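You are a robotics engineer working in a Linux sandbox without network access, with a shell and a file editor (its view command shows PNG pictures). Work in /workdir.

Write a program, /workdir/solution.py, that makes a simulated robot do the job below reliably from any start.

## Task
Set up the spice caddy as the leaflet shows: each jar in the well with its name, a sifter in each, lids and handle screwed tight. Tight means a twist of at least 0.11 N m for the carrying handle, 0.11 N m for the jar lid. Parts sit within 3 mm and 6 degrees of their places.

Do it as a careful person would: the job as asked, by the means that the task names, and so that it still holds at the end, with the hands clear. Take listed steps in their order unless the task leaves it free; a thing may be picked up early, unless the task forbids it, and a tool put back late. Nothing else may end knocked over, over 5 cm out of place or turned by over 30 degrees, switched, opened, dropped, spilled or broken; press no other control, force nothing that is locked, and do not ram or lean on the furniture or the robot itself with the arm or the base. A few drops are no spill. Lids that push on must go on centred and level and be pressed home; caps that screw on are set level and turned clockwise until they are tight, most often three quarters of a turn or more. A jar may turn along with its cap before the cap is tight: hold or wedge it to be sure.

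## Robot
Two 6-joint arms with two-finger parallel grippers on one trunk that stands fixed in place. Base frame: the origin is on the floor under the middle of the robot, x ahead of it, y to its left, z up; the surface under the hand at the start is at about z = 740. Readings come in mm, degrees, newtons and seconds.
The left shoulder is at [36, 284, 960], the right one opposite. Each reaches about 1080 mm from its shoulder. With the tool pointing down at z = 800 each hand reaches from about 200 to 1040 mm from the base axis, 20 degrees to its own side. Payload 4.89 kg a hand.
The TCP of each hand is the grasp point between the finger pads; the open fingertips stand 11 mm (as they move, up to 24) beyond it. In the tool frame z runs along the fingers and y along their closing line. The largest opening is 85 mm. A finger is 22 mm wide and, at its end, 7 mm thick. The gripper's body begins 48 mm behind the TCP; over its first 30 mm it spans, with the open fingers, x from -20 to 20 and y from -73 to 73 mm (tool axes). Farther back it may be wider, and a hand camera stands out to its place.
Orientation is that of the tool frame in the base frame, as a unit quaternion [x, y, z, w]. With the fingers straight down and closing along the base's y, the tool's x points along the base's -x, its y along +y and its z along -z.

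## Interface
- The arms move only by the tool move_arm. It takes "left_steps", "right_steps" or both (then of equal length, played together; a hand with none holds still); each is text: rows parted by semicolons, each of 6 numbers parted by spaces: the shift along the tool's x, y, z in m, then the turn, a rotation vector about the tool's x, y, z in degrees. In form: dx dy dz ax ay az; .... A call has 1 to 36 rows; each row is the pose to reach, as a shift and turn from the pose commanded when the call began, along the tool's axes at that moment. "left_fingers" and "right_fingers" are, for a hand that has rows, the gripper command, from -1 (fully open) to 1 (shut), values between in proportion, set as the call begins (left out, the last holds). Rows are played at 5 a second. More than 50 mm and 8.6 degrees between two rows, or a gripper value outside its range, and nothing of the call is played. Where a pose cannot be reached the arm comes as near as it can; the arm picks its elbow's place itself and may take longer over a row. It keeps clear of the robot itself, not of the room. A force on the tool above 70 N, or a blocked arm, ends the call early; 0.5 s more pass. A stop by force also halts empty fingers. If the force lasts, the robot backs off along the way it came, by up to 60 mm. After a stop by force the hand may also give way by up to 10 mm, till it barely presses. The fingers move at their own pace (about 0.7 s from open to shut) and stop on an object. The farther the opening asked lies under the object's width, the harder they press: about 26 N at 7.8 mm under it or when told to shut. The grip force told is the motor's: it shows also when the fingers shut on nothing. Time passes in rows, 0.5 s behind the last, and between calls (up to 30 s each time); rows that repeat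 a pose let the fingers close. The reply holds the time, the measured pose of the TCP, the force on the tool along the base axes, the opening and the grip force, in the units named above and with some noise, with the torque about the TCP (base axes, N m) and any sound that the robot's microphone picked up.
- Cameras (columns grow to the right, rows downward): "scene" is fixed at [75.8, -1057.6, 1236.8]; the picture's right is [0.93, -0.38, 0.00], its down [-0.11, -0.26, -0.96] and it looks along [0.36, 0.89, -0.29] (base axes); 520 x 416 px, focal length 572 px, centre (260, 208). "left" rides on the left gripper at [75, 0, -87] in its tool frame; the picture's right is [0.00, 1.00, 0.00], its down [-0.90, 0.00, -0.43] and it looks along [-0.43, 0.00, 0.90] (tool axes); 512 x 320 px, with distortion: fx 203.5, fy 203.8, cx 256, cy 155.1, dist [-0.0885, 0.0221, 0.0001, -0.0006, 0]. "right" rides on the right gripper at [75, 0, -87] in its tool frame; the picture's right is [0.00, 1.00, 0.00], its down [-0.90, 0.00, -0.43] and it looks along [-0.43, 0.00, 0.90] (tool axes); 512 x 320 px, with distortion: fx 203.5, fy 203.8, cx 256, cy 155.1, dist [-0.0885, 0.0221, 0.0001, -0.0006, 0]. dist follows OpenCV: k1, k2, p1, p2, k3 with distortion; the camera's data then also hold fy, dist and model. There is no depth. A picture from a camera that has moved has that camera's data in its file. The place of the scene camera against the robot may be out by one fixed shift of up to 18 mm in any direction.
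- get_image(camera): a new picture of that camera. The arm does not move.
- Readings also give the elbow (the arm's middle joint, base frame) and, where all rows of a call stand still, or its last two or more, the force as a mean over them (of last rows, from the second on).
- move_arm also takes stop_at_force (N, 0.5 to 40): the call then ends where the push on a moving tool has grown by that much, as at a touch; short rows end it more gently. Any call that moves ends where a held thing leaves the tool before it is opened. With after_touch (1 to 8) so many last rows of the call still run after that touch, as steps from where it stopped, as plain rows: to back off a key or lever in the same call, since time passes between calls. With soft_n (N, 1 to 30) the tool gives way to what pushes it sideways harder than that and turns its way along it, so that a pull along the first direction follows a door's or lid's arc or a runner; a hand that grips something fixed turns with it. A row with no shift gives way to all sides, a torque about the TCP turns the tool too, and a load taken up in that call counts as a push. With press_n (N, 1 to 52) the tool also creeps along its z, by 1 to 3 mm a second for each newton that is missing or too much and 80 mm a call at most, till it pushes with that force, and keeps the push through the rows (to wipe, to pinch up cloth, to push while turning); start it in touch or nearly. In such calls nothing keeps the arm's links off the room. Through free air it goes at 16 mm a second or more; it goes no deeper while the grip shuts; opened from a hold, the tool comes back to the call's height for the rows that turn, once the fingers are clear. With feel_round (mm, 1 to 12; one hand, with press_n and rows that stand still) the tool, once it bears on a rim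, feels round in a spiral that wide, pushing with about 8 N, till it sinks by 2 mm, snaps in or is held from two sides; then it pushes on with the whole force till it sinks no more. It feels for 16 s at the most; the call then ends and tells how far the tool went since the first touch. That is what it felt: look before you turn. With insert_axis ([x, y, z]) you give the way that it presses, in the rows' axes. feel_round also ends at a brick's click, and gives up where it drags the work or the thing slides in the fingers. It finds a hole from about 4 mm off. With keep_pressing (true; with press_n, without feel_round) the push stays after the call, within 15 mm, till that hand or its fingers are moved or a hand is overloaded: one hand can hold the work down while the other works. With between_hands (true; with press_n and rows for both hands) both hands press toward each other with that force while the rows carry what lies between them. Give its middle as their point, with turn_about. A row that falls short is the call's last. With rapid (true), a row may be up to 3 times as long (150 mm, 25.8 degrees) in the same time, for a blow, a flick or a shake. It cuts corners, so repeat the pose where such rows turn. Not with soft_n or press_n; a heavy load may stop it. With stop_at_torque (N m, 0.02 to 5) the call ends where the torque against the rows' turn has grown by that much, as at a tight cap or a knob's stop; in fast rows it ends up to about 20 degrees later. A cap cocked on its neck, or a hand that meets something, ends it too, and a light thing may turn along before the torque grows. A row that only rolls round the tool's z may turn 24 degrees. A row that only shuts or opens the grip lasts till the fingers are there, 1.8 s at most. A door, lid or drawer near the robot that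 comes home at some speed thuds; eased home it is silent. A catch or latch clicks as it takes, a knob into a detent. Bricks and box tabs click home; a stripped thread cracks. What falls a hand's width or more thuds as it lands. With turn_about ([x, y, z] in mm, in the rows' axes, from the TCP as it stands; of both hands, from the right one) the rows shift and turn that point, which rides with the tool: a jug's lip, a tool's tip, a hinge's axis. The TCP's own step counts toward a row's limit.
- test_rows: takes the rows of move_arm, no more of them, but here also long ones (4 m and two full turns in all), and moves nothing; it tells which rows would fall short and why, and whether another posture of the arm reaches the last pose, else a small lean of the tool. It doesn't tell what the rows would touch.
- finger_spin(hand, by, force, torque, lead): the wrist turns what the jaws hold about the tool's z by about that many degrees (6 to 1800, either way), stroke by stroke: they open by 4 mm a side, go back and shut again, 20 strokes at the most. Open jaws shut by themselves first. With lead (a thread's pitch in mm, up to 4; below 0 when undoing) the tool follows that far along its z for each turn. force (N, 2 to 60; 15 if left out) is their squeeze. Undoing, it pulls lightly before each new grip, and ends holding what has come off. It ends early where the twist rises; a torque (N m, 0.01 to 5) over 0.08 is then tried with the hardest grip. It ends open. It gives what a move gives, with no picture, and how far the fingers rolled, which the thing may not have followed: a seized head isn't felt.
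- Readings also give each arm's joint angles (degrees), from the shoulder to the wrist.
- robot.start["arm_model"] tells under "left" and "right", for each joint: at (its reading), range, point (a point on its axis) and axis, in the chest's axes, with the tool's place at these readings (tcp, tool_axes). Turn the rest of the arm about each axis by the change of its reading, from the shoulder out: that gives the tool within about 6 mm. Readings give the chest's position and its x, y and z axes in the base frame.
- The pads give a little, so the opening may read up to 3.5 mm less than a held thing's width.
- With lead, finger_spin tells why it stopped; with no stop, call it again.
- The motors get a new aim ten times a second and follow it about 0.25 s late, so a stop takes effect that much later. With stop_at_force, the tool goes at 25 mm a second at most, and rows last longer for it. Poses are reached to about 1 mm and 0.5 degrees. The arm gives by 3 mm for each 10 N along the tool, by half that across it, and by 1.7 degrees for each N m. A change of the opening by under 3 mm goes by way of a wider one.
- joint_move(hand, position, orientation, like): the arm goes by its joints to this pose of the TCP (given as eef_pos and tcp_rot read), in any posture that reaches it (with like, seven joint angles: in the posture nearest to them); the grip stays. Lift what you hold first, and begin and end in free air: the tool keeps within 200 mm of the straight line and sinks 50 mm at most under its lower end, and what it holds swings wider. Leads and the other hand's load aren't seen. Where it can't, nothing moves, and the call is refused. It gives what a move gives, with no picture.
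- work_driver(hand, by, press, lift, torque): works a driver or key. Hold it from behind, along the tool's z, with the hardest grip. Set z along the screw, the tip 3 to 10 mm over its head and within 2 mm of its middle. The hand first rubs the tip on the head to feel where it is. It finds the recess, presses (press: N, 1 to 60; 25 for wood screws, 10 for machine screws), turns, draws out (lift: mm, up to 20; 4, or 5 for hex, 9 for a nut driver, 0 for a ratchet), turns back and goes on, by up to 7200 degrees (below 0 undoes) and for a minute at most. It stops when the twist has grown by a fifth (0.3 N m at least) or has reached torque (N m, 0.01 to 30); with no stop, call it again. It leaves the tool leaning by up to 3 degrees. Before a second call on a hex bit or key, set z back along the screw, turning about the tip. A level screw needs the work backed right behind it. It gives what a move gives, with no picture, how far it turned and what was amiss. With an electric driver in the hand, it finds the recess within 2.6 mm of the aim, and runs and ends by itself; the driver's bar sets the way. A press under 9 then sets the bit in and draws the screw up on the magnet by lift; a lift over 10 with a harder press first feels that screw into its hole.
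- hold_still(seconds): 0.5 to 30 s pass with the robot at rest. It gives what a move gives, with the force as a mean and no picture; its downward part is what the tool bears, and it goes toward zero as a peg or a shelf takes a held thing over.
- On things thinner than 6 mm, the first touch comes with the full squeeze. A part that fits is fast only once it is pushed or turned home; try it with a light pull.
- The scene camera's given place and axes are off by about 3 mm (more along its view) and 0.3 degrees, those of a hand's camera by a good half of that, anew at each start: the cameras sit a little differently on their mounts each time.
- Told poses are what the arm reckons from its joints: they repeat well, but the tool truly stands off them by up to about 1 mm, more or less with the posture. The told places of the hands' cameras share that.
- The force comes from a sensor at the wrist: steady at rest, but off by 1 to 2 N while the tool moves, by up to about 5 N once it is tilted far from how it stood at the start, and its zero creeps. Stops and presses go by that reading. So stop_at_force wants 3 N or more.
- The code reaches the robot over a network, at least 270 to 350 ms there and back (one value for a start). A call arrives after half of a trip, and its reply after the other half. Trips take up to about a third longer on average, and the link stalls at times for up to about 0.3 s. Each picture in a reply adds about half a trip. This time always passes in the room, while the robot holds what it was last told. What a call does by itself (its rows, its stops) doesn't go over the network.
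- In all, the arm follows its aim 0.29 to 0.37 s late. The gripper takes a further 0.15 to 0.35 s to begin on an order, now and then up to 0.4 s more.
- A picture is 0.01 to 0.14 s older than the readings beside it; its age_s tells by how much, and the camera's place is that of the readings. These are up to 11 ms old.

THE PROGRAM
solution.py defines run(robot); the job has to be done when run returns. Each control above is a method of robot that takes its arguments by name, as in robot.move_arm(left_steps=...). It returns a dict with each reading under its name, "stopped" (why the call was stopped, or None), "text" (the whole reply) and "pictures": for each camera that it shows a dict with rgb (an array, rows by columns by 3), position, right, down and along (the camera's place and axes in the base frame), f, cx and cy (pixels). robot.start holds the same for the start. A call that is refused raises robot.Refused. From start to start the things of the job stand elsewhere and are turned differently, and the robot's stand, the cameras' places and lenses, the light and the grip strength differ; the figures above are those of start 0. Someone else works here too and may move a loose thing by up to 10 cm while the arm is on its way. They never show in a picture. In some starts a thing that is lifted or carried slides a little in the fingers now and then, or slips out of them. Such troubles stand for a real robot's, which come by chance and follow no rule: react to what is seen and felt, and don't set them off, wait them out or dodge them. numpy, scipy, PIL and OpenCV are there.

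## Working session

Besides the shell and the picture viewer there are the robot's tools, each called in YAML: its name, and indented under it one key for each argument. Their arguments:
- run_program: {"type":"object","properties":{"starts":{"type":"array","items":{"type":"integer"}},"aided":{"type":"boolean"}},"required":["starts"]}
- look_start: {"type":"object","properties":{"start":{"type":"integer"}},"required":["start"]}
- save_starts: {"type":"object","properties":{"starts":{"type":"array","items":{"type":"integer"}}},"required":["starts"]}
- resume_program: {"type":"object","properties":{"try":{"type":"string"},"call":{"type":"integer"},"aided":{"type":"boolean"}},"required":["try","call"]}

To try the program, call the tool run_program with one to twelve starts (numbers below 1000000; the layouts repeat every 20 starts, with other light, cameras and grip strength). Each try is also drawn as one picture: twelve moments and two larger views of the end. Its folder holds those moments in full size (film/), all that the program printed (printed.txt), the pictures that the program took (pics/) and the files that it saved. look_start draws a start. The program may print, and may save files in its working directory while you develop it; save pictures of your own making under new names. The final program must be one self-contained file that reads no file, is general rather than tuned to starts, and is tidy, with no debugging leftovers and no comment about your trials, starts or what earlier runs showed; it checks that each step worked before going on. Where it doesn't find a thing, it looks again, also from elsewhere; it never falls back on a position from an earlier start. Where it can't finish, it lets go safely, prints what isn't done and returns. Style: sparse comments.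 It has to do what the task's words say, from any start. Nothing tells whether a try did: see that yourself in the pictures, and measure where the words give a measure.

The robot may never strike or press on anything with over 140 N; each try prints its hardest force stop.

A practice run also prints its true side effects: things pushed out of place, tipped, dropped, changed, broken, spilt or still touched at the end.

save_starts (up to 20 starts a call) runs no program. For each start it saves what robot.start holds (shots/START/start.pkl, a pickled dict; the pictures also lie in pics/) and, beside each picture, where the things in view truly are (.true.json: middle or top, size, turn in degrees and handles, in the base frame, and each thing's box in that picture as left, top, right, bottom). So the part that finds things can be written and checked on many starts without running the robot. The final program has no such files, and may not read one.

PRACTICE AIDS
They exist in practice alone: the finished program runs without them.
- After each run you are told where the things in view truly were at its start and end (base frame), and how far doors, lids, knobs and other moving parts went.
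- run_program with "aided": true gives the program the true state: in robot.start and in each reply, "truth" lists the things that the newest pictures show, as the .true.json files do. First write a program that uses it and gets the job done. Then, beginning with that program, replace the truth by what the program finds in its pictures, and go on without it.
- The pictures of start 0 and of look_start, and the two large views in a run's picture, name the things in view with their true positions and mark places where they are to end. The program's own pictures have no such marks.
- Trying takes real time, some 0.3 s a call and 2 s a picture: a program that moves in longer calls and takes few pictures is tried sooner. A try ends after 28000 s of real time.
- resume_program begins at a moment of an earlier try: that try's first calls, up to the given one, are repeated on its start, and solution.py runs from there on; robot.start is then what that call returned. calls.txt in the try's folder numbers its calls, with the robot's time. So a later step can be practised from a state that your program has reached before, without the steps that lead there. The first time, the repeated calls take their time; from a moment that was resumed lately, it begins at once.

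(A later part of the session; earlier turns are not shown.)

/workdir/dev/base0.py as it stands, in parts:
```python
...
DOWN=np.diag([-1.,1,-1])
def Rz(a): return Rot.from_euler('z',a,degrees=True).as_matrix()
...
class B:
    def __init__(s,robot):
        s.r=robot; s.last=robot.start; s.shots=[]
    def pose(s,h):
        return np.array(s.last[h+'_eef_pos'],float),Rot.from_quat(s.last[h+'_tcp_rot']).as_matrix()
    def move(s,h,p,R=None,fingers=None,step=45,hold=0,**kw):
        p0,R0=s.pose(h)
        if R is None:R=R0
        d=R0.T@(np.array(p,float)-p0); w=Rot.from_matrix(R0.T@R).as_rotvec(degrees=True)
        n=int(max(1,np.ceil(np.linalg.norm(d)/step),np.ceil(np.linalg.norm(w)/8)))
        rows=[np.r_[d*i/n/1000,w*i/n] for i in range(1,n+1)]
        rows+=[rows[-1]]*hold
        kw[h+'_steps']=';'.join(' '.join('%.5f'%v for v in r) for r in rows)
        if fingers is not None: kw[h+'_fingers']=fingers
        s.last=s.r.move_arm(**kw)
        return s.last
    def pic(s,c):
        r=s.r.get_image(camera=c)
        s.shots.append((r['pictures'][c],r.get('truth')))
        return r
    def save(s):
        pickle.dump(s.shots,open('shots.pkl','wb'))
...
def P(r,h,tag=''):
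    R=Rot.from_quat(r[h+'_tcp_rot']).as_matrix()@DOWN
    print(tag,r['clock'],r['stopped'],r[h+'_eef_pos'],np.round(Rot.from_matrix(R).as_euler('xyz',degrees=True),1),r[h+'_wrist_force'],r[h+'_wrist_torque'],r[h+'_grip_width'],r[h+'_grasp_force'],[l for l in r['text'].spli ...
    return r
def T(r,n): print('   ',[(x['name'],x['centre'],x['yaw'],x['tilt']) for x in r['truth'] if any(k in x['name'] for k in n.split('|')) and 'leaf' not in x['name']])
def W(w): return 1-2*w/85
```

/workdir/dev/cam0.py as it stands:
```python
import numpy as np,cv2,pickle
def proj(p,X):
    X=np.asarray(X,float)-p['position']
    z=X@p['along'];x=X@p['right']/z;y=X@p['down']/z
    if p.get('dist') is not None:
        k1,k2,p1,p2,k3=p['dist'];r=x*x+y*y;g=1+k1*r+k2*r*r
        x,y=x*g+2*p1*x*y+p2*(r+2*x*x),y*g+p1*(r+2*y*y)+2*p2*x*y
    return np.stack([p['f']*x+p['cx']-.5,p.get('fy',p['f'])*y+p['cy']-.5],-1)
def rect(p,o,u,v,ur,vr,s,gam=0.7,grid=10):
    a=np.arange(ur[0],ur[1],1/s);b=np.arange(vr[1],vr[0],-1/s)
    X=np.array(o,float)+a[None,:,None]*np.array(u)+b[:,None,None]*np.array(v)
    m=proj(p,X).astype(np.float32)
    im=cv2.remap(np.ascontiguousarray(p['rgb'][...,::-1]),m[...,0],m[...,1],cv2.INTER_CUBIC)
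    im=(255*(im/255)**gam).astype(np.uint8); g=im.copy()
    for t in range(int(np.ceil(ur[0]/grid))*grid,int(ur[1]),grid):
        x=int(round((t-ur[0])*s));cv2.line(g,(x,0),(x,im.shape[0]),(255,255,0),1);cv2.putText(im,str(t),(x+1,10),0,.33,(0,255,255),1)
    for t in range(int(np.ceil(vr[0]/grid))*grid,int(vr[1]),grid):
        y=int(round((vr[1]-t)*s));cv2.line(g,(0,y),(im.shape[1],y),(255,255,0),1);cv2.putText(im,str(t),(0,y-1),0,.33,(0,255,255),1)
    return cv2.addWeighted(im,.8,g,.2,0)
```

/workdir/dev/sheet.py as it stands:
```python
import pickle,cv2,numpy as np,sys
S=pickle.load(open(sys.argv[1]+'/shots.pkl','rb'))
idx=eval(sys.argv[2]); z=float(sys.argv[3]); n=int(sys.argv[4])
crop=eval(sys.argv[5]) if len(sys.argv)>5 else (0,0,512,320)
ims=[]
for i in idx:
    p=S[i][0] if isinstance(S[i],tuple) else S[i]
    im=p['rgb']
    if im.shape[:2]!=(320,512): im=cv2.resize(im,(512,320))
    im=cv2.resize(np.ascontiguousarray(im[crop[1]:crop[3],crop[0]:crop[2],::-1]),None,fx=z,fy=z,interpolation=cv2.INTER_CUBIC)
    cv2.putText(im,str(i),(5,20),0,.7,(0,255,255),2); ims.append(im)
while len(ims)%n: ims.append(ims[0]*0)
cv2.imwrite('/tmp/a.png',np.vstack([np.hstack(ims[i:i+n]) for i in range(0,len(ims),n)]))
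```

resume_program:
  try: "006_start0"
  call: 33
  aided: true

```text
start 0: the program ran to its end; ended at 394 s after 50 calls; force stops 1, the hardest at 105 N; side effects: caddy lid1 is still touched; picture: runs/007_start0/film.png
truly, at the start (base frame, mm): spice caddy middle [575.0, 75.0, 775.0], turned -90.0 degrees; paprika jar middle [703.0, -18.0, 802.0], turned -177.0 degrees; sifter insert middle [534.0, 460.0, 747.0], turned -118.0 degrees; chives jar middle [630.0, -195.0, 802.0], turned 62.0 degrees; sifter insert middle [625.0, 463.0, 747.0], turned 75.0 degrees; garlic jar middle [740.0, 50.0, 802.0], turned 24.0 degrees; sifter insert middle [468.0, 325.0, 747.0], turned 82.0 degrees; pepper jar middle [661.0, 265.0, 802.0], turned 59.0 degrees; sifter insert middle [714.0, 398.0, 759.0], turned -11.0 degrees; carrying handle middle [717.0, -117.0, 827.0], turned -3.0 degrees; jar lid middle [477.0, 3.0, 758.0], turned -168.0 degrees; jar lid middle [723.0, -210.0, 764.0], turned -110.0 degrees; jar lid middle [653.0, -300.0, 759.0], turned 31.0 degrees; jar lid middle [486.0, -67.0, 761.0], turned -16.0 degrees; short walnut board middle [635.0, 75.0, 752.0], turned -90.0 degrees; spice caddy leaflet middle [907.0, 126.0, 873.0], turned -88.0 degrees
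truly, at the end (base frame, mm): spice caddy middle [576.0, 75.0, 775.0], turned -91.0 degrees; paprika jar middle [703.0, -18.0, 802.0], turned -177.0 degrees; sifter insert middle [534.0, 460.0, 747.0], turned -118.0 degrees; chives jar middle [630.0, -195.0, 802.0], turned 62.0 degrees; sifter insert middle [625.0, 463.0, 747.0], turned 75.0 degrees; garlic jar middle [740.0, 50.0, 802.0], turned 24.0 degrees; sifter insert middle [468.0, 325.0, 747.0], turned 82.0 degrees; pepper jar middle [346.0, 124.0, 762.0], turned -126.0 degrees; sifter insert middle [713.0, 397.0, 759.0], turned -11.0 degrees; carrying handle middle [576.0, 75.0, 863.0], turned -1.0 degrees; jar lid middle [477.0, 3.0, 758.0], turned -168.0 degrees; jar lid middle [451.0, -56.0, 1009.0], turned -120.0 degrees; jar lid middle [653.0, -300.0, 759.0], turned 31.0 degrees; jar lid middle [486.0, -67.0, 761.0], turned -16.0 degrees; short walnut board middle [635.0, 75.0, 752.0], turned -90.0 degrees; spice caddy leaflet middle [907.0, 126.0, 873.0], turned -88.0 degrees
 304.2 None [660.8, 265.0, 949.9] [  0.2   0.3 -31. ] [0.6, 0.6, 0.0] [-0.11, 0.07, 0.02] 64.4 0.1 []
 305.6 None [660.8, 265.1, 949.9] [  0.1   0.1 -31. ] [0.6, 0.3, -0.2] [-0.04, 0.09, 0.01] 64.4 0.0 []
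 307.0 None [660.8, 265.1, 949.9] [  0.1   0.1 -31. ] [0.7, 0.3, -0.4] [-0.04, 0.1, 0.01] 64.4 0.0 []
 308.3 None [660.8, 265.1, 949.9] [  0.1   0.1 -31. ] [0.5, 0.5, -0.2] [-0.07, 0.07, 0.02] 64.4 0.0 []
 311.1 None [660.7, 265.2, 841.9] [  0.   -0.1 -31. ] [0.1, 0.3, 0.0] [-0.04, 0.0, 0.02] 64.4 0.0 []
 312.4 None [660.7, 265.2, 842.1] [ -0.   -0.3 -31. ] [0.5, 0.2, -0.2] [-0.03, 0.05, 0.02] 64.4 0.1 []
 313.8 None [660.7, 265.2, 842.0] [ -0.   -0.3 -31. ] [0.4, 0.1, -0.1] [-0.01, 0.04, 0.02] 64.4 0.0 []
 316.1 None [661.4, 265.0, 842.0] [ -0.1   0.2 -31. ] [0.7, 0.5, 0.1] [-0.1, 0.05, 0.0] 44.0 26.2 []
    [('pepper jar', [661.0, 265.0, 802.0], 59.0, 0)]
 317.9 None [660.4, 264.9, 999.5] [  0.1   0.1 -31. ] [0.6, 0.1, -1.3] [-0.02, 0.06, 0.0] 44.0 25.7 []
    [('pepper jar', [661.0, 265.0, 959.0], 59.0, 0)]
 337.1 None [659.3, 263.0, 840.9] [ -0.7   0.  -31.2] [0.1, 0.4, -0.3] [-0.05, -0.01, 0.01] 0.0 19.4 []
33.557602882385254
 344.4 None [714.5, 398.2, 778.6] [ 0.1 -0.   0.2] [1.0, 0.1, -0.2] [-0.01, 0.13, 0.01] 47.6 0.1 []
 346.3 None [713.4, 397.5, 778.9] [ 0.1  0.  -0.3] [0.7, 0.1, 0.0] [-0.02, 0.1, 0.01] 34.4 25.9 []
    [('sifter insert', [534.0, 460.0, 747.0], -118.0, 0), ('sifter insert', [625.0, 463.0, 747.0], 75.0, 0), ('sifter insert', [468.0, 325.0, 747.0], 82.0, 0), ('sifter insert', [714.0, 397.0, 759.0], -11.0, 0)]
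 348.8 None [713.1, 398.5, 999.7] [-0.3 -0.2  0.2] [0.5, 0.3, -0.6] [-0.05, 0.07, 0.01] 34.4 25.7 []
    [('sifter insert', [534.0, 460.0, 747.0], -118.0, 0), ('sifter insert', [625.0, 463.0, 747.0], 75.0, 0), ('sifter insert', [468.0, 325.0, 747.0], 82.0, 0), ('sifter insert', [714.0, 398.0, 980.0], -11.0, 0)]
 363.0 None [714.4, 397.2, 779.3] [-0.2 -0.2  0. ] [0.7, 0.1, 0.3] [-0.02, 0.1, 0.01] 34.4 25.7 []
 382.4 None [723.1, -208.7, 781.7] [-0.1  0.1 90.1] [0.4, 0.4, -0.6] [-0.03, 0.07, 0.02] 56.8 0.1 ['stops so far: 1, the hardest at 105 N']
 384.7 None [723.4, -209.9, 781.8] [ 0.  -0.2 89.7] [0.1, 0.2, -0.3] [-0.01, 0.03, 0.0] 44.0 25.6 ['stops so far: 1, the hardest at 105 N']
    [('jar lid', [477.0, 3.0, 758.0], -168.0, 19), ('jar lid', [724.0, -210.0, 764.0], -111.0, 0), ('jar lid', [653.0, -300.0, 759.0], 31.0, 21), ('jar lid', [486.0, -67.0, 761.0], -16.0, 28)]
78.33128094673157 393.2
```

```bash
cd /workdir; ls runs
```

```text
003_start3
004_start0
005_start0
006_start0
007_start0
```

```bash
cd /workdir; python3 dev/sheet.py runs/007_start0 "range(0,12)" 1.3 3; tail -52 runs/007_start0/calls.txt | head -24
```

```text
32 296.5 s get_image
33 299.5 s move_arm
34 301.9 s move_arm
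35 304.2 s move_arm
36 305.6 s hold_still
37 307.0 s hold_still
38 308.3 s hold_still
39 308.7 s get_image
40 311.1 s move_arm
41 312.4 s hold_still
42 313.8 s hold_still
43 316.1 s move_arm
44 317.9 s move_arm
45 318.2 s get_image
46 320.6 s move_arm
47 324.7 s move_arm
48 325.0 s get_image
49 328.8 s move_arm
50 329.1 s get_image
51 331.3 s move_arm
52 331.7 s get_image
53 333.6 s move_arm
54 337.1 s move_arm
55 338.9 s move_arm
```

View /tmp/a.png

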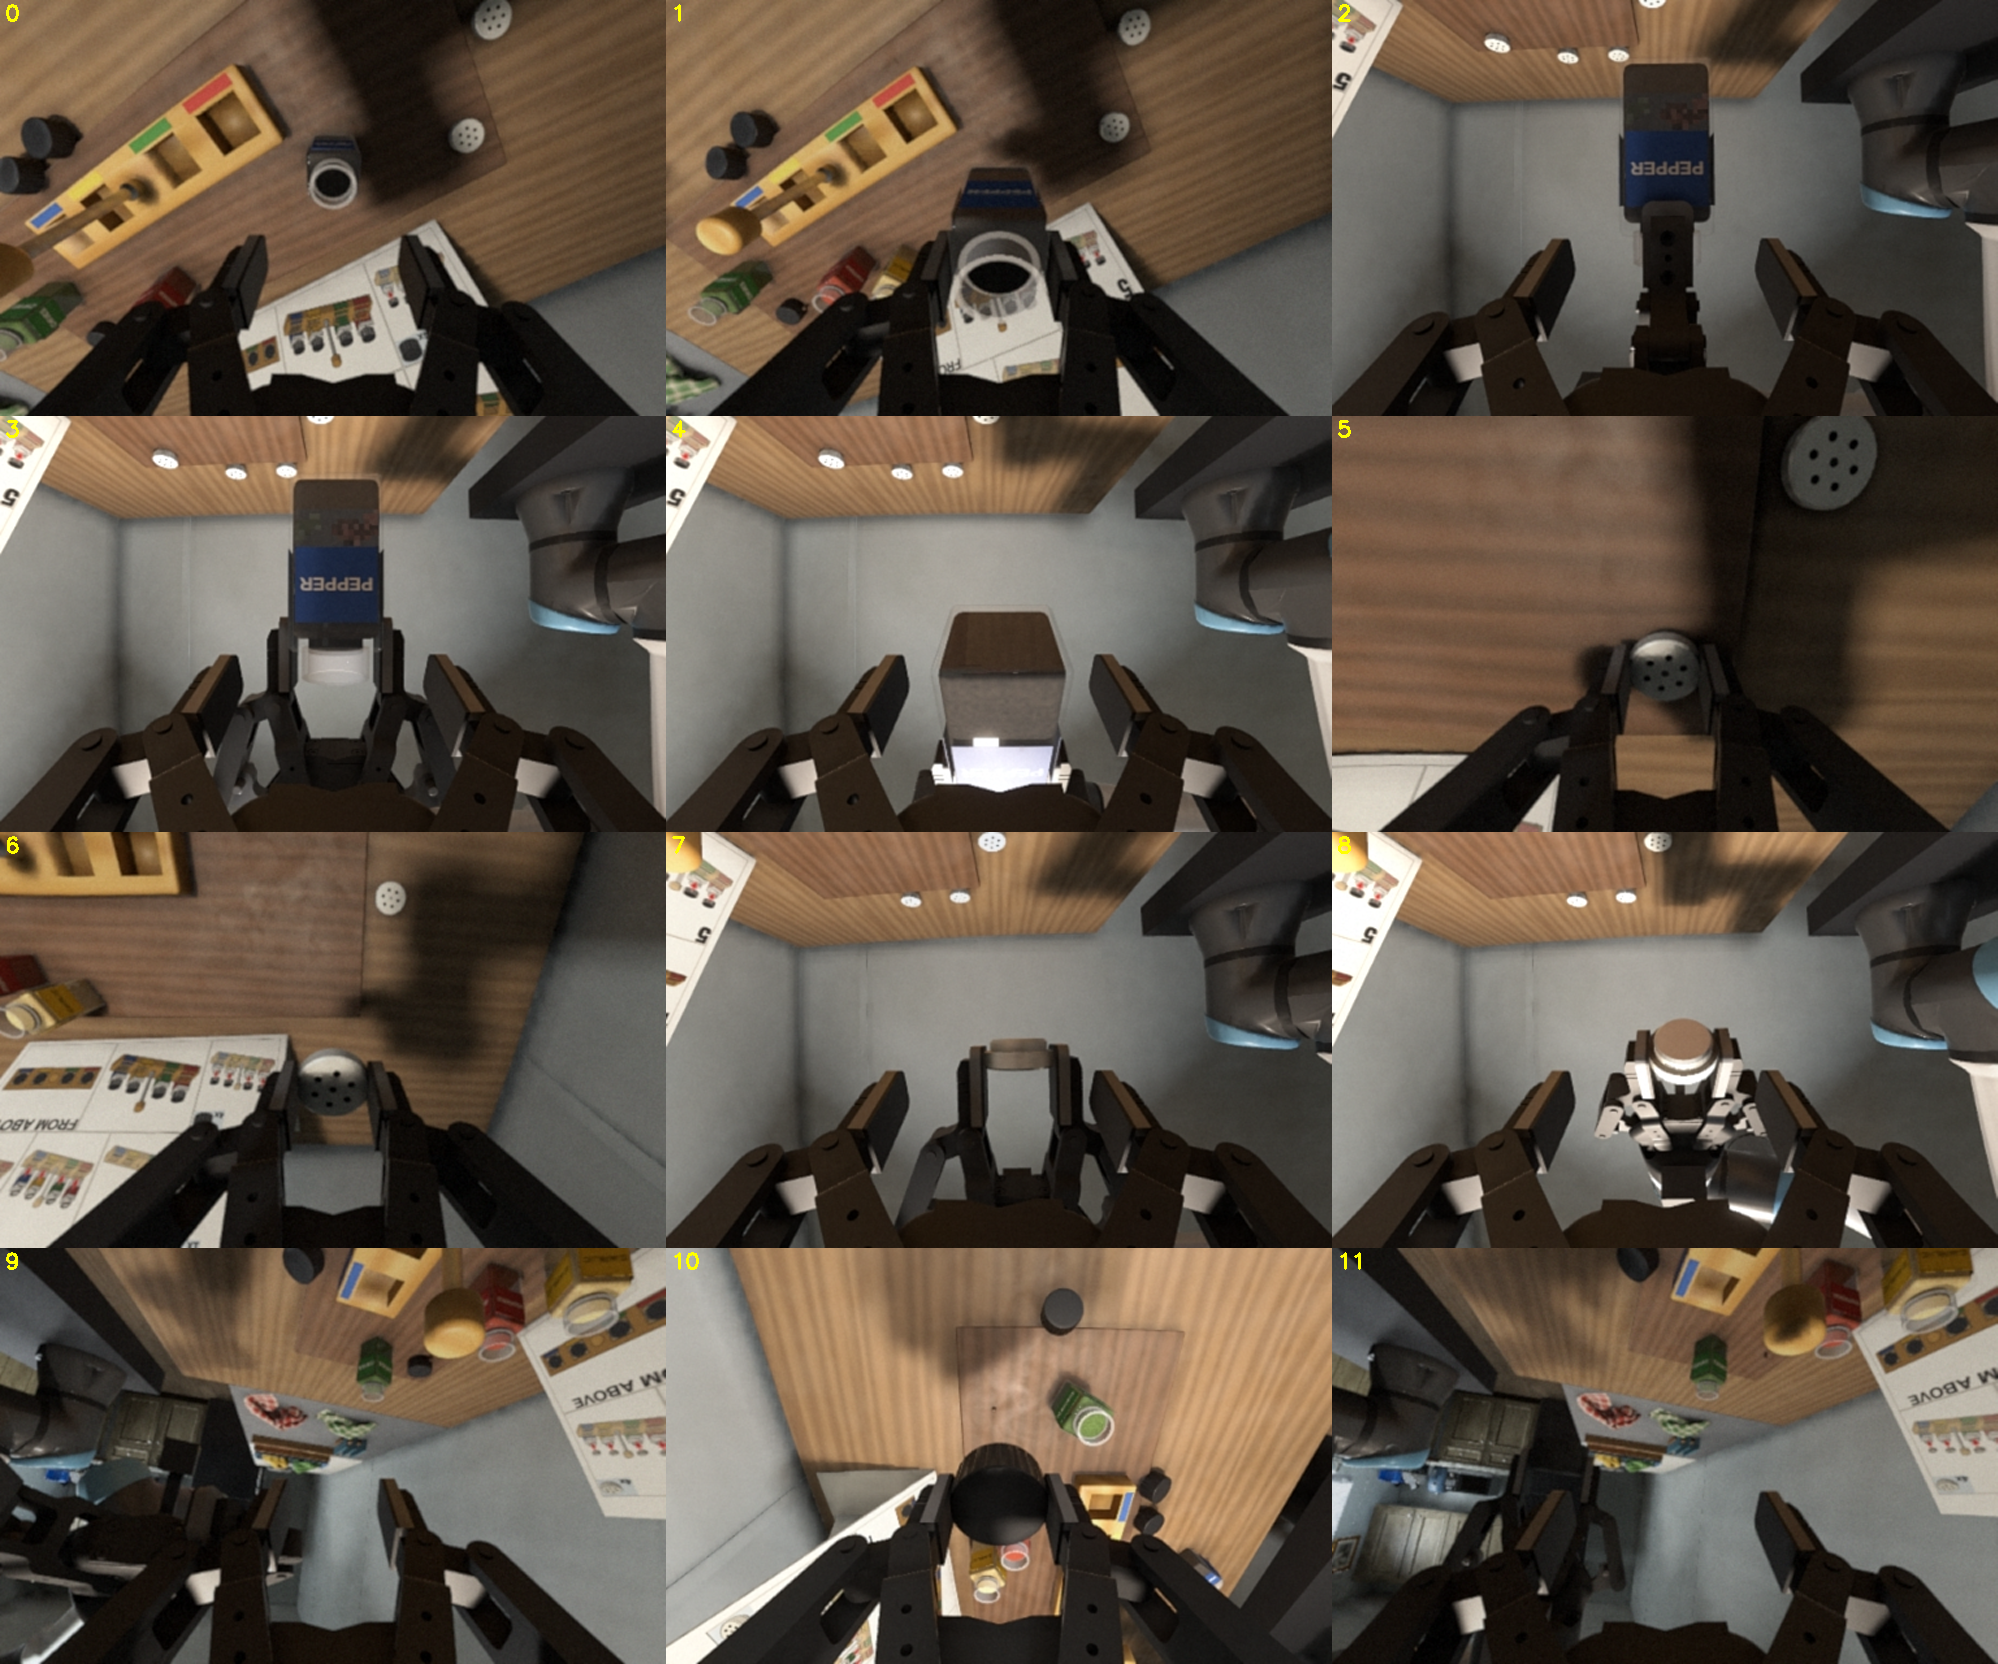

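```bash
cd /workdir; cat > /tmp/a.py <<'E'
import sys;sys.path.insert(0,'/workdir/dev')
from cam0 import *
SS=pickle.load(open('runs/007_start0/shots.pkl','rb'));S=[s[0] for s in SS]
for i in (2,3,7,11): print([(x['name'],x['centre']) for x in SS[i][1] if x['centre'][2]>900])
a=rect(S[3],[450,150,940],[1,0,0],[0,0,1],(-40,40),(-10,110),7,.6,5)
b=rect(S[3],[450,128,940],[1,0,0],[0,0,1],(-40,40),(-10,110),7,.6,5)
c=rect(S[7],[450,135,1030],[1,0,0],[0,0,1],(-40,40),(-40,80),7,.6,5)
u=np.array([576,75,0])-S[11]['position'];u[2]=0;u/=np.linalg.norm(u);u=np.cross(u,[0,0,1])
S5=[s[0] for s in pickle.load(open('runs/005_start0/shots.pkl','rb'))]
u=np.array([717,-117,0])-S5[13]['position'];u[2]=0;u/=np.linalg.norm(u);u=np.cross(u,[0,0,1])
print(S5[13]['position'])
d=rect(S5[13],[717,-117,752],u,[0,0,1],(-30,30),(-8,160),5,.6,10)
cv2.imwrite('/tmp/a.png',np.hstack([a,b,c,d]))
E
python3 /tmp/a.py
```

```text
[('pepper jar', [450.0, 150.0, 990.0])]
[('pepper jar', [450.0, 150.0, 990.0])]
[('sifter insert', [450.0, 135.0, 1011.0])]
[('jar lid', [450.0, -50.0, 1002.0])]
[ 374.1  -26.1 1037.4]
```

View /tmp/a.png

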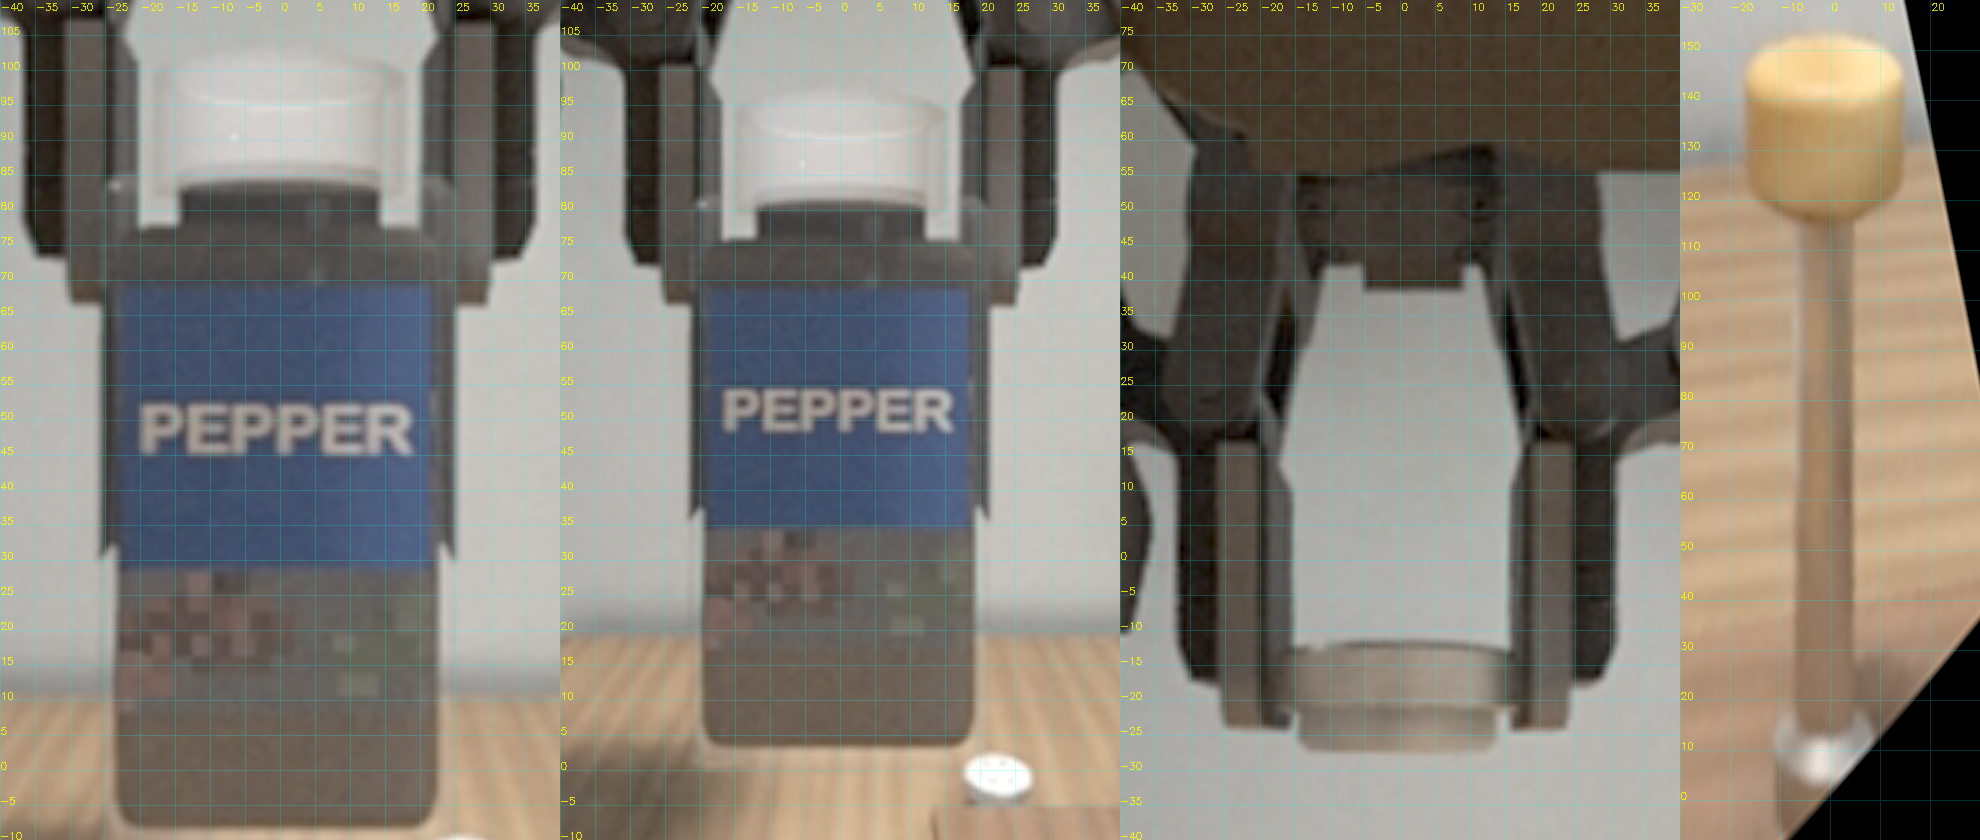

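```bash
cd /workdir; python3 - <<'E'
s=open('dev/base0.py').read()
s=s.replace("s.shots=[]\n","s.shots=[]; s.cmd={h:s.pose(h) for h in('left','right')}\n")
s=s.replace("p0,R0=s.pose(h)","p0,R0=s.cmd[h]")
s=s.replace("step=45,hold=0,","step=45,hold=0,astep=8,").replace("np.linalg.norm(w)/8","np.linalg.norm(w)/astep")
s=s.replace("""        s.last=s.r.move_arm(**kw)
""","""        s.last=s.r.move_arm(**kw)
        s.cmd[h]=(np.array(p,float),R)
        if s.last['stopped'] or 'press_n' in kw or 'soft_n' in kw: s.cmd[h]=s.pose(h)
""")
s="import numpy; numpy.set_printoptions(suppress=True,linewidth=200)\n"+s
open('dev/base0.py','w').write(s)
E
cat dev/base0.py > solution.py; cat >> solution.py <<'E'
def run(robot):
    t0=time.time()
    b=B(robot);h='left'
    b.move('right',[500,-400,1030],DOWN,fingers=-1)
    R=Rz(59-90)@DOWN
    P(b.move(h,[661,265,950],R,fingers=W(64)),h)
    P(b.move(h,[661,265,842],R,step=25),h)
    P(b.move(h,[661,265,842],R,fingers=1),h);T(b.last,'pepper')
    P(b.move(h,[661,265,980],R),h);T(b.last,'pepper')
    P(b.move(h,[575,-51,980],DOWN),h);T(b.last,'pepper')
    for dx,dy,a in ((3,0,0),(2,0,0),(1.2,1.2,0),(0,0,4),(0,0,0)):
        R=Rz(a)@DOWN
        P(b.move(h,[575+dx,-51+dy,883],R),h,'--');T(b.last,'pepper')
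        P(b.move(h,[575+dx,-51+dy,835],R,step=4,stop_at_force=6),h);T(b.last,'pepper|caddy')
        if dx or a: b.move(h,[575+dx,-51+dy,883],R)
    P(b.move(h,b.cmd[h][0],fingers=W(60)),h);T(b.last,'pepper|caddy')
    b.move(h,[575,-51,920]);b.pic(h)
    b.move(h,[714,398,920],DOWN,fingers=W(48))
    P(b.move(h,[714,398,783],DOWN,step=30),h)
    P(b.move(h,[714,398,783],DOWN,fingers=1),h);T(b.last,'sifter')
    b.move(h,[714,398,920])
    b.move(h,[575,-51,920])
    for dx,dy in ((3,0),(2,0),(1.2,0),(0,0)):
        P(b.move(h,[575+dx,-51+dy,895],DOWN),h,'--');T(b.last,'pepper|sifter')
        P(b.move(h,[575+dx,-51+dy,870],DOWN,step=3,stop_at_force=6),h);T(b.last,'pepper|sifter')
        if dx: b.move(h,[575+dx,-51+dy,895],DOWN)
    b.pic(h)
    P(b.move(h,b.cmd[h][0],fingers=W(50)),h);T(b.last,'pepper|sifter')
    b.move(h,[575,-51,900],DOWN);b.pic(h)
    b.move(h,[575,-51,900],DOWN,fingers=W(10))
    P(b.move(h,[575,-51,870],DOWN,step=2,stop_at_force=5),h);T(b.last,'pepper|sifter')
    P(b.move(h,b.cmd[h][0],hold=10,press_n=20),h);T(b.last,'pepper|sifter')
    b.move(h,[575,-51,950],DOWN,fingers=-1);b.pic(h)
    b.move(h,[500,400,1000],DOWN)
    print(time.time()-t0,b.last['clock'])
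    h='right'
    R=Rz(90)@DOWN
    b.move(h,[723,-210,1000],R,fingers=W(56))
    P(b.move(h,[723,-210,783],R,step=35),h)
    P(b.move(h,[723,-210,783],R,fingers=1),h);T(b.last,'lid')
    b.move(h,[723,-210,1000],R)
    b.move(h,[575,-51,1000],Rz(150)@DOWN)
    P(b.move(h,[575,-51,905]),h);T(b.last,'lid');b.pic(h)
    P(b.move(h,[575,-51,860],step=3,stop_at_force=6),h);T(b.last,'lid');b.pic(h)
    for i in range(10):
        P(b.move(h,b.cmd[h][0],Rz(120-30*i)@DOWN,astep=10,press_n=4,stop_at_torque=0.15),h);T(b.last,'lid|pepper|caddy')
    print(time.time()-t0,b.last['clock'])
    b.save()
E
sed -i "s/ and 'leaf' not in x\['name'\]\])/ and 'leaf' not in x['name'] and (x['centre'][2]>770)])/; s/ and 'joints allow' not in l\]/ and 'joints allow' not in l and not l.startswith('stopped')]/" dev/base0.py solution.py
```

```text
(no output)
```

run_program:
  starts: [0]
  aided: true

```text
start 0: the program ran to its end; ended at 122 s after 68 calls; force stops 0; side effects: caddy lid1 is still touched; picture: runs/008_start0/film.png
truly, at the start (base frame, mm): spice caddy middle [575.0, 75.0, 775.0], turned -90.0 degrees; paprika jar middle [703.0, -18.0, 802.0], turned -177.0 degrees; sifter insert middle [534.0, 460.0, 747.0], turned -118.0 degrees; chives jar middle [630.0, -195.0, 802.0], turned 62.0 degrees; sifter insert middle [625.0, 463.0, 747.0], turned 75.0 degrees; garlic jar middle [740.0, 50.0, 802.0], turned 24.0 degrees; sifter insert middle [468.0, 325.0, 747.0], turned 82.0 degrees; pepper jar middle [661.0, 265.0, 802.0], turned 59.0 degrees; sifter insert middle [714.0, 398.0, 759.0], turned -11.0 degrees; carrying handle middle [717.0, -117.0, 827.0], turned -3.0 degrees; jar lid middle [477.0, 3.0, 758.0], turned -168.0 degrees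; jar lid middle [723.0, -210.0, 764.0], turned -110.0 degrees; jar lid middle [653.0, -300.0, 759.0], turned 31.0 degrees; jar lid middle [486.0, -67.0, 761.0], turned -16.0 degrees; short walnut board middle [635.0, 75.0, 752.0], turned -90.0 degrees; spice caddy leaflet middle [907.0, 126.0, 873.0], turned -88.0 degrees
truly, at the end (base frame, mm): spice caddy middle [575.0, 75.0, 775.0], turned -90.0 degrees; paprika jar middle [703.0, -18.0, 802.0], turned -177.0 degrees; sifter insert middle [534.0, 460.0, 747.0], turned -118.0 degrees; chives jar middle [630.0, -195.0, 802.0], turned 62.0 degrees; sifter insert middle [625.0, 463.0, 747.0], turned 75.0 degrees; garlic jar middle [740.0, 50.0, 802.0], turned 24.0 degrees; sifter insert middle [468.0, 325.0, 747.0], turned 82.0 degrees; pepper jar middle [576.0, -52.0, 812.0], turned 90.0 degrees; sifter insert middle [575.0, -52.0, 863.0], turned -11.0 degrees; carrying handle middle [717.0, -117.0, 827.0], turned -3.0 degrees; jar lid middle [477.0, 3.0, 758.0], turned -168.0 degrees; jar lid middle [575.0, -52.0, 862.0], turned 9.0 degrees; jar lid middle [653.0, -300.0, 759.0], turned 30.0 degrees; jar lid middle [486.0, -67.0, 761.0], turned -16.0 degrees; short walnut board middle [635.0, 75.0, 752.0], turned -90.0 degrees; spice caddy leaflet middle [907.0, 126.0, 873.0], turned -88.0 degrees
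3.9] [  0.3   0.  120.1] [-0.3, -0.6, 4.7] [-0.01, 0.16, 0.03] 44.0 26.1 []
    [('spice caddy', [575.0, 75.0, 775.0], -90.0, 0), ('pepper jar', [575.0, -51.0, 812.0], 88.0, 0), ('jar lid', [575.0, -51.0, 864.0], -80.0, 0)]
 107.3 None [575.1, -51.3, 883.7] [ 0.2 -0.1 89.9] [-1.4, -1.5, 5.2] [-0.09, 0.15, 0.04] 44.0 25.7 []
    [('spice caddy', [575.0, 75.0, 775.0], -90.0, 0), ('pepper jar', [575.0, -51.0, 812.0], 88.0, 0), ('jar lid', [575.0, -51.0, 864.0], -111.0, 0)]
 108.9 None [575.0, -51.6, 883.5] [-0.1 -0.1 60.3] [-2.1, -0.2, 2.7] [0.05, 0.22, 0.03] 44.0 25.8 []
    [('spice caddy', [575.0, 75.0, 775.0], -90.0, 0), ('pepper jar', [576.0, -51.0, 812.0], 89.0, 0), ('jar lid', [576.0, -51.0, 864.0], -140.0, 0)]
 110.8 None [574.6, -51.4, 883.2] [-0.1 -0.2 30. ] [-1.0, -0.2, 2.7] [0.14, 0.19, 0.03] 44.0 25.6 []
    [('spice caddy', [575.0, 75.0, 775.0], -90.0, 0), ('pepper jar', [576.0, -51.0, 812.0], 90.0, 0), ('jar lid', [576.0, -51.0, 864.0], -171.0, 0)]
 112.6 None [575.0, -51.3, 882.9] [ 0.1 -0.   0.2] [-1.3, -0.1, 5.0] [0.0, 0.06, 0.03] 44.0 25.7 []
    [('spice caddy', [575.0, 75.0, 775.0], -90.0, 0), ('pepper jar', [576.0, -52.0, 812.0], 90.0, 0), ('jar lid', [576.0, -52.0, 863.0], 160.0, 0)]
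 114.4 None [574.9, -51.1, 882.7] [  0.1  -0.1 -30.3] [-0.6, 1.7, 2.6] [0.08, 0.11, 0.02] 44.0 26.3 []
    [('spice caddy', [575.0, 75.0, 775.0], -90.0, 0), ('pepper jar', [576.0, -52.0, 812.0], 90.0, 0), ('jar lid', [576.0, -52.0, 863.0], 129.0, 0)]
 116.0 None [575.2, -51.1, 882.5] [  0.1   0.1 -60.3] [0.1, 1.5, 2.8] [0.12, -0.03, 0.04] 44.0 25.6 []
    [('spice caddy', [575.0, 75.0, 775.0], -90.0, 0), ('pepper jar', [576.0, -52.0, 812.0], 90.0, 0), ('jar lid', [576.0, -52.0, 863.0], 99.0, 0)]
 117.6 None [575.3, -50.7, 882.2] [  0.    0.  -89.8] [0.9, 2.6, 4.6] [0.2, 0.01, 0.04] 44.0 25.7 []
    [('spice caddy', [575.0, 75.0, 775.0], -90.0, 0), ('pepper jar', [576.0, -52.0, 812.0], 90.0, 0), ('jar lid', [576.0, -52.0, 863.0], 70.0, 0)]
 119.5 None [575.7, -50.7, 881.9] [  -0.    -0.3 -119.8] [0.8, 1.4, 3.1] [0.15, 0.01, 0.03] 44.0 25.6 []
    [('spice caddy', [575.0, 75.0, 775.0], -90.0, 0), ('pepper jar', [576.0, -52.0, 812.0], 90.0, 0), ('jar lid', [576.0, -52.0, 863.0], 40.0, 0)]
 121.3 None [575.9, -51.2, 881.7] [  -0.1   -0.1 -149.9] [0.4, 0.5, 4.8] [-0.03, 0.11, 0.04] 44.0 26.0 []
    [('spice caddy', [575.0, 75.0, 775.0], -90.0, 0), ('pepper jar', [576.0, -52.0, 812.0], 90.0, 0), ('jar lid', [575.0, -52.0, 862.0], 10.0, 0)]
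179.595538854599 121.3
```

```bash
cd /workdir; sed 's/the commanded pose now lies.*got//; s/the force on the tool changed by as much as was asked/F/' runs/008_start0/printed.txt
```

```text
 3.7 None [660.9, 264.5, 950.0] [  0.    0.  -31.1] [-0.2, -0.2, -0.3] [0.02, -0.03, 0.0] 64.4 0.0 []
 5.7 None [660.8, 264.7, 842.3] [ -0.1   0.1 -31.2] [0.1, -0.2, -0.1] [0.01, 0.01, 0.01] 64.4 0.0 []
 8.2 None [660.8, 264.7, 842.2] [ -0.1  -0.  -31.3] [0.0, 0.0, 0.0] [0.0, -0.01, -0.01] 44.0 25.8 []
    [('pepper jar', [661.0, 265.0, 802.0], 59.0, 0)]
 10.0 None [660.9, 264.5, 979.9] [ -0.1   0.1 -31.2] [0.1, 0.3, -1.4] [-0.04, 0.01, 0.0] 44.0 25.5 []
    [('pepper jar', [660.0, 265.0, 940.0], 59.0, 0)]
 12.6 None [574.7, -51.5, 979.9] [ 0.2 -0.1 -0.2] [0.0, -0.4, -0.9] [0.04, 0.02, 0.0] 44.0 26.1 []
    [('pepper jar', [574.0, -51.0, 940.0], 90.0, 0)]
-- 14.2 None [577.6, -51.8, 883.2] [ 0.2 -0.2 -0.2] [0.1, 0.1, -1.1] [-0.02, 0.01, 0.0] 44.0 26.2 []
    [('pepper jar', [577.0, -52.0, 843.0], 90.0, 0)]
 16.1 stopped in row 5 (left hand): F;  [576.3, -52.0, 875.1] [ 0.1  0.  -0.2] [-0.9, -0.7, -0.5] [0.04, 0.08, 0.01] 44.0 25.7 []
    [('spice caddy', [575.0, 75.0, 775.0], -90.0, 0), ('pepper jar', [576.0, -52.0, 835.0], 90.0, 0)]
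-- 18.5 None [578.6, -50.6, 883.1] [ 0.2 -0.   0.3] [-0.1, -0.6, -1.4] [0.09, -0.02, -0.02] 44.0 25.9 []
    [('pepper jar', [578.0, -51.0, 843.0], 90.0, 0)]
 20.2 stopped in row 4 (left hand): F;  [578.3, -50.3, 876.0] [0.2 0.1 0.3] [-0.2, -0.3, -0.8] [0.04, -0.04, -0.01] 44.0 25.3 []
    [('spice caddy', [576.0, 75.0, 775.0], -90.0, 0), ('pepper jar', [578.0, -50.0, 836.0], 90.0, 0)]
-- 22.7 None [576.4, -49.8, 883.3] [-0.5 -0.3 -0.2] [-0.3, -0.2, -1.1] [0.02, -0.05, -0.01] 44.0 25.6 []
    [('pepper jar', [576.0, -50.0, 843.0], 90.0, 0)]
 25.6 stopped in row 10 (left hand): F;  [576.6, -49.9, 852.1] [-0.3 -0.2 -0.2] [0.3, -0.4, 1.3] [0.07, 0.03, 0.01] 44.0 26.0 []
    [('spice caddy', [576.0, 75.0, 775.0], -90.0, 0), ('pepper jar', [576.0, -50.0, 812.0], 90.0, 0)]
-- 28.1 None [574.7, -51.3, 882.9] [0.1 0.1 3.9] [-0.1, -0.1, -1.4] [0.02, -0.01, 0.0] 44.0 25.1 []
    [('pepper jar', [575.0, -51.0, 843.0], 94.0, 0)]
 29.9 stopped in row 4 (left hand): F;  [575.5, -50.8, 876.0] [-0.  -0.1  3.8] [1.6, -0.1, 0.0] [0.02, -0.09, -0.03] 44.0 25.8 []
    [('spice caddy', [576.0, 75.0, 775.0], -90.0, 0), ('pepper jar', [575.0, -51.0, 836.0], 94.0, 0)]
-- 32.4 None [574.4, -51.4, 882.6] [-0.3  0.2  0.5] [0.0, 0.1, -0.9] [-0.02, 0.0, -0.01] 44.0 25.3 []
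    [('pepper jar', [574.0, -51.0, 843.0], 90.0, 0)]
 35.3 stopped in row 10 (left hand): F;  [574.7, -51.4, 852.1] [-0.1  0.2  0.3] [0.3, 0.4, 1.2] [-0.05, -0.08, 0.02] 44.0 26.0 []
    [('spice caddy', [575.0, 75.0, 775.0], -90.0, 0), ('pepper jar', [574.0, -51.0, 812.0], 90.0, 0)]
 37.1 None [574.7, -51.4, 852.1] [-0.1  0.2  0.3] [0.1, -0.3, -0.2] [0.03, 0.02, 0.0] 60.4 0.0 []
    [('spice caddy', [575.0, 75.0, 775.0], -90.0, 0), ('pepper jar', [574.0, -51.0, 812.0], 90.0, 0)]
 44.4 None [714.1, 397.8, 784.0] [ 0.1  0.1 -0.2] [0.0, -0.3, -0.4] [0.03, -0.01, 0.01] 48.4 0.0 []
 46.9 None [714.1, 397.9, 783.6] [ 0.1  0.1 -0.2] [-0.1, -0.1, 0.1] [-0.01, -0.02, 0.0] 34.4 26.2 []
    []
-- 53.2 None [577.2, -51.4, 894.8] [ 0.1  0.1 -0.2] [0.0, -0.5, -0.3] [0.05, 0.0, 0.01] 34.4 25.4 []
    [('pepper jar', [574.0, -51.0, 812.0], 90.0, 0), ('sifter insert', [577.0, -51.0, 870.0], -11.0, 0)]
 55.1 stopped in row 5 (left hand): F;  [576.9, -51.4, 888.1] [ 0.1  0.1 -0.2] [-0.3, 0.0, 0.2] [0.0, 0.03, 0.0] 34.4 26.0 []
    [('pepper jar', [575.0, -51.0, 812.0], 90.0, 1), ('sifter insert', [577.0, -51.0, 863.0], -11.0, 0)]
-- 57.5 None [577.8, -50.5, 895.5] [0.1 0.1 0.3] [-0.3, -0.4, -0.1] [0.06, -0.04, 0.01] 34.4 25.8 []
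    [('pepper jar', [574.0, -51.0, 812.0], 90.0, 0), ('sifter insert', [577.0, -51.0, 871.0], -10.0, 0)]
 59.1 stopped in row 4 (left hand): F;  [578.1, -50.7, 892.9] [0.1 0.1 0.3] [-0.4, -0.4, -0.5] [0.04, -0.03, 0.02] 34.4 25.6 []
    [('pepper jar', [575.0, -51.0, 812.0], 90.0, 0), ('sifter insert', [578.0, -51.0, 869.0], -10.0, 3)]
-- 61.6 None [576.3, -50.7, 895.5] [-0.1 -0.3 -0.2] [0.0, -0.1, -0.4] [0.02, -0.01, 0.0] 34.4 25.6 []
    [('pepper jar', [574.0, -51.0, 812.0], 90.0, 0), ('sifter insert', [576.0, -51.0, 871.0], -11.0, 3)]
 63.5 stopped in row 5 (left hand): F;  [575.4, -51.0, 888.1] [-0.1 -0.3 -0.2] [-0.5, 0.0, -0.2] [-0.01, -0.04, 0.01] 34.4 25.6 []
    [('pepper jar', [574.0, -51.0, 812.0], 90.0, 0), ('sifter insert', [575.0, -51.0, 864.0], -11.0, 0)]
-- 66.1 None [575.6, -51.2, 895.6] [0.1 0.1 0.3] [-0.1, -0.1, -0.6] [0.01, -0.03, -0.01] 34.4 26.0 []
    [('pepper jar', [574.0, -51.0, 812.0], 90.0, 0), ('sifter insert', [575.0, -51.0, 871.0], -10.0, 0)]
 68.2 stopped in row 6 (left hand): F;  [575.8, -51.2, 887.6] [0.1 0.1 0.3] [-0.3, -0.3, 0.9] [0.05, -0.04, 0.0] 34.4 26.1 []
    [('pepper jar', [575.0, -52.0, 812.0], 90.0, 0), ('sifter insert', [575.0, -51.0, 863.0], -10.0, 0)]
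 70.3 None [575.8, -51.2, 887.6] [0.1 0.1 0.3] [0.1, -0.5, -0.1] [0.08, 0.0, 0.0] 50.4 0.0 []
    [('pepper jar', [574.0, -52.0, 812.0], 90.0, 0), ('sifter insert', [575.0, -51.0, 863.0], -10.0, 0)]
 76.1 stopped in row 6 (left hand): F;  [574.8, -50.9, 894.1] [ 0.1  0.1 -0.2] [-0.5, 0.0, 0.9] [0.01, -0.06, 0.0] 10.4 0.1 []
    [('pepper jar', [574.0, -52.0, 812.0], 90.0, 0), ('sifter insert', [575.0, -51.0, 863.0], -10.0, 0)]
 79.4 None [575.1, -51.3, 893.8] [ 0.  -0.1 -0.3] [-1.9, 1.4, 20.0] [0.12, 0.03, -0.04] 10.8 0.1 []
    [('pepper jar', [575.0, -52.0, 812.0], 90.0, 0), ('sifter insert', [575.0, -52.0, 863.0], -11.0, 0)]
110.28642392158508 85.3
 91.2 None [723.3, -210.6, 783.3] [ 0.1 -0.1 90. ] [0.3, 0.0, 0.1] [0.02, 0.05, 0.03] 56.4 0.0 []
 93.7 None [723.2, -210.7, 783.4] [ 0.  -0.2 90. ] [0.1, -0.1, 2.6] [0.02, 0.11, 0.02] 44.0 25.9 []
    []
 100.1 None [575.3, -51.4, 905.1] [  0.1   0.1 149.7] [0.2, -0.2, -0.5] [0.03, 0.04, 0.02] 44.0 25.4 []
    [('jar lid', [575.0, -51.0, 885.0], -51.0, 0)]
 103.3 stopped in row 9 (right hand): F;  [575.8, -51.4, 884.1] [  0.1   0.  149.7] [0.4, -0.2, 1.3] [0.03, 0.11, 0.02] 44.0 25.9 []
    [('jar lid', [575.0, -51.0, 865.0], -51.0, 0)]
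 105.5 None [575.6, -51.7, 883.9] [  0.3   0.  120.1] [-0.3, -0.6, 4.7] [-0.01, 0.16, 0.03] 44.0 26.1 []
    [('spice caddy', [575.0, 75.0, 775.0], -90.0, 0), ('pepper jar', [575.0, -51.0, 812.0], 88.0, 0), ('jar lid', [575.0, -51.0, 864.0], -80.0, 0)]
 107.3 None [575.1, -51.3, 883.7] [ 0.2 -0.1 89.9] [-1.4, -1.5, 5.2] [-0.09, 0.15, 0.04] 44.0 25.7 []
    [('spice caddy', [575.0, 75.0, 775.0], -90.0, 0), ('pepper jar', [575.0, -51.0, 812.0], 88.0, 0), ('jar lid', [575.0, -51.0, 864.0], -111.0, 0)]
 108.9 None [575.0, -51.6, 883.5] [-0.1 -0.1 60.3] [-2.1, -0.2, 2.7] [0.05, 0.22, 0.03] 44.0 25.8 []
    [('spice caddy', [575.0, 75.0, 775.0], -90.0, 0), ('pepper jar', [576.0, -51.0, 812.0], 89.0, 0), ('jar lid', [576.0, -51.0, 864.0], -140.0, 0)]
 110.8 None [574.6, -51.4, 883.2] [-0.1 -0.2 30. ] [-1.0, -0.2, 2.7] [0.14, 0.19, 0.03] 44.0 25.6 []
    [('spice caddy', [575.0, 75.0, 775.0], -90.0, 0), ('pepper jar', [576.0, -51.0, 812.0], 90.0, 0), ('jar lid', [576.0, -51.0, 864.0], -171.0, 0)]
 112.6 None [575.0, -51.3, 882.9] [ 0.1 -0.   0.2] [-1.3, -0.1, 5.0] [0.0, 0.06, 0.03] 44.0 25.7 []
    [('spice caddy', [575.0, 75.0, 775.0], -90.0, 0), ('pepper jar', [576.0, -52.0, 812.0], 90.0, 0), ('jar lid', [576.0, -52.0, 863.0], 160.0, 0)]
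 114.4 None [574.9, -51.1, 882.7] [  0.1  -0.1 -30.3] [-0.6, 1.7, 2.6] [0.08, 0.11, 0.02] 44.0 26.3 []
    [('spice caddy', [575.0, 75.0, 775.0], -90.0, 0), ('pepper jar', [576.0, -52.0, 812.0], 90.0, 0), ('jar lid', [576.0, -52.0, 863.0], 129.0, 0)]
 116.0 None [575.2, -51.1, 882.5] [  0.1   0.1 -60.3] [0.1, 1.5, 2.8] [0.12, -0.03, 0.04] 44.0 25.6 []
    [('spice caddy', [575.0, 75.0, 775.0], -90.0, 0), ('pepper jar', [576.0, -52.0, 812.0], 90.0, 0), ('jar lid', [576.0, -52.0, 863.0], 99.0, 0)]
 117.6 None [575.3, -50.7, 882.2] [  0.    0.  -89.8] [0.9, 2.6, 4.6] [0.2, 0.01, 0.04] 44.0 25.7 []
    [('spice caddy', [575.0, 75.0, 775.0], -90.0, 0), ('pepper jar', [576.0, -52.0, 812.0], 90.0, 0), ('jar lid', [576.0, -52.0, 863.0], 70.0, 0)]
 119.5 None [575.7, -50.7, 881.9] [  -0.    -0.3 -119.8] [0.8, 1.4, 3.1] [0.15, 0.01, 0.03] 44.0 25.6 []
    [('spice caddy', [575.0, 75.0, 775.0], -90.0, 0), ('pepper jar', [576.0, -52.0, 812.0], 90.0, 0), ('jar lid', [576.0, -52.0, 863.0], 40.0, 0)]
 121.3 None [575.9, -51.2, 881.7] [  -0.1   -0.1 -149.9] [0.4, 0.5, 4.8] [-0.03, 0.11, 0.04] 44.0 26.0 []
    [('spice caddy', [575.0, 75.0, 775.0], -90.0, 0), ('pepper jar', [576.0, -52.0, 812.0], 90.0, 0), ('jar lid', [575.0, -52.0, 862.0], 10.0, 0)]
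179.595538854599 121.3
```

```bash
cd /workdir; cat dev/base0.py > solution.py; cat >> solution.py <<'E'
def run(robot):
    t0=time.time()
    b=B(robot);h='right'
    p=np.array([575.3,-51.3,881.7])
    P(b.move(h,p,fingers=W(56)),h)
    P(b.move(h,p,Rz(0)@DOWN,astep=8),h);T(b.last,'lid|pepper|caddy')
    b.pic(h)
    P(b.move(h,p,fingers=1),h)
    a=0
    for i in range(12):
        a-=10
        P(b.move(h,p,Rz(a)@DOWN,astep=5,hold=1),h);T(b.last,'lid|pepper|caddy')
    P(b.move(h,p,fingers=W(56)),h)
    print(time.time()-t0,b.last['clock'])
    b.last=P(robot.finger_spin(hand=h,by=20,force=25,torque=0.25,lead=3.0),h,'spin');T(b.last,'lid|pepper|caddy')
    print(time.time()-t0,b.last['clock'])
    b.save()
E
```

```text
(no output)
```

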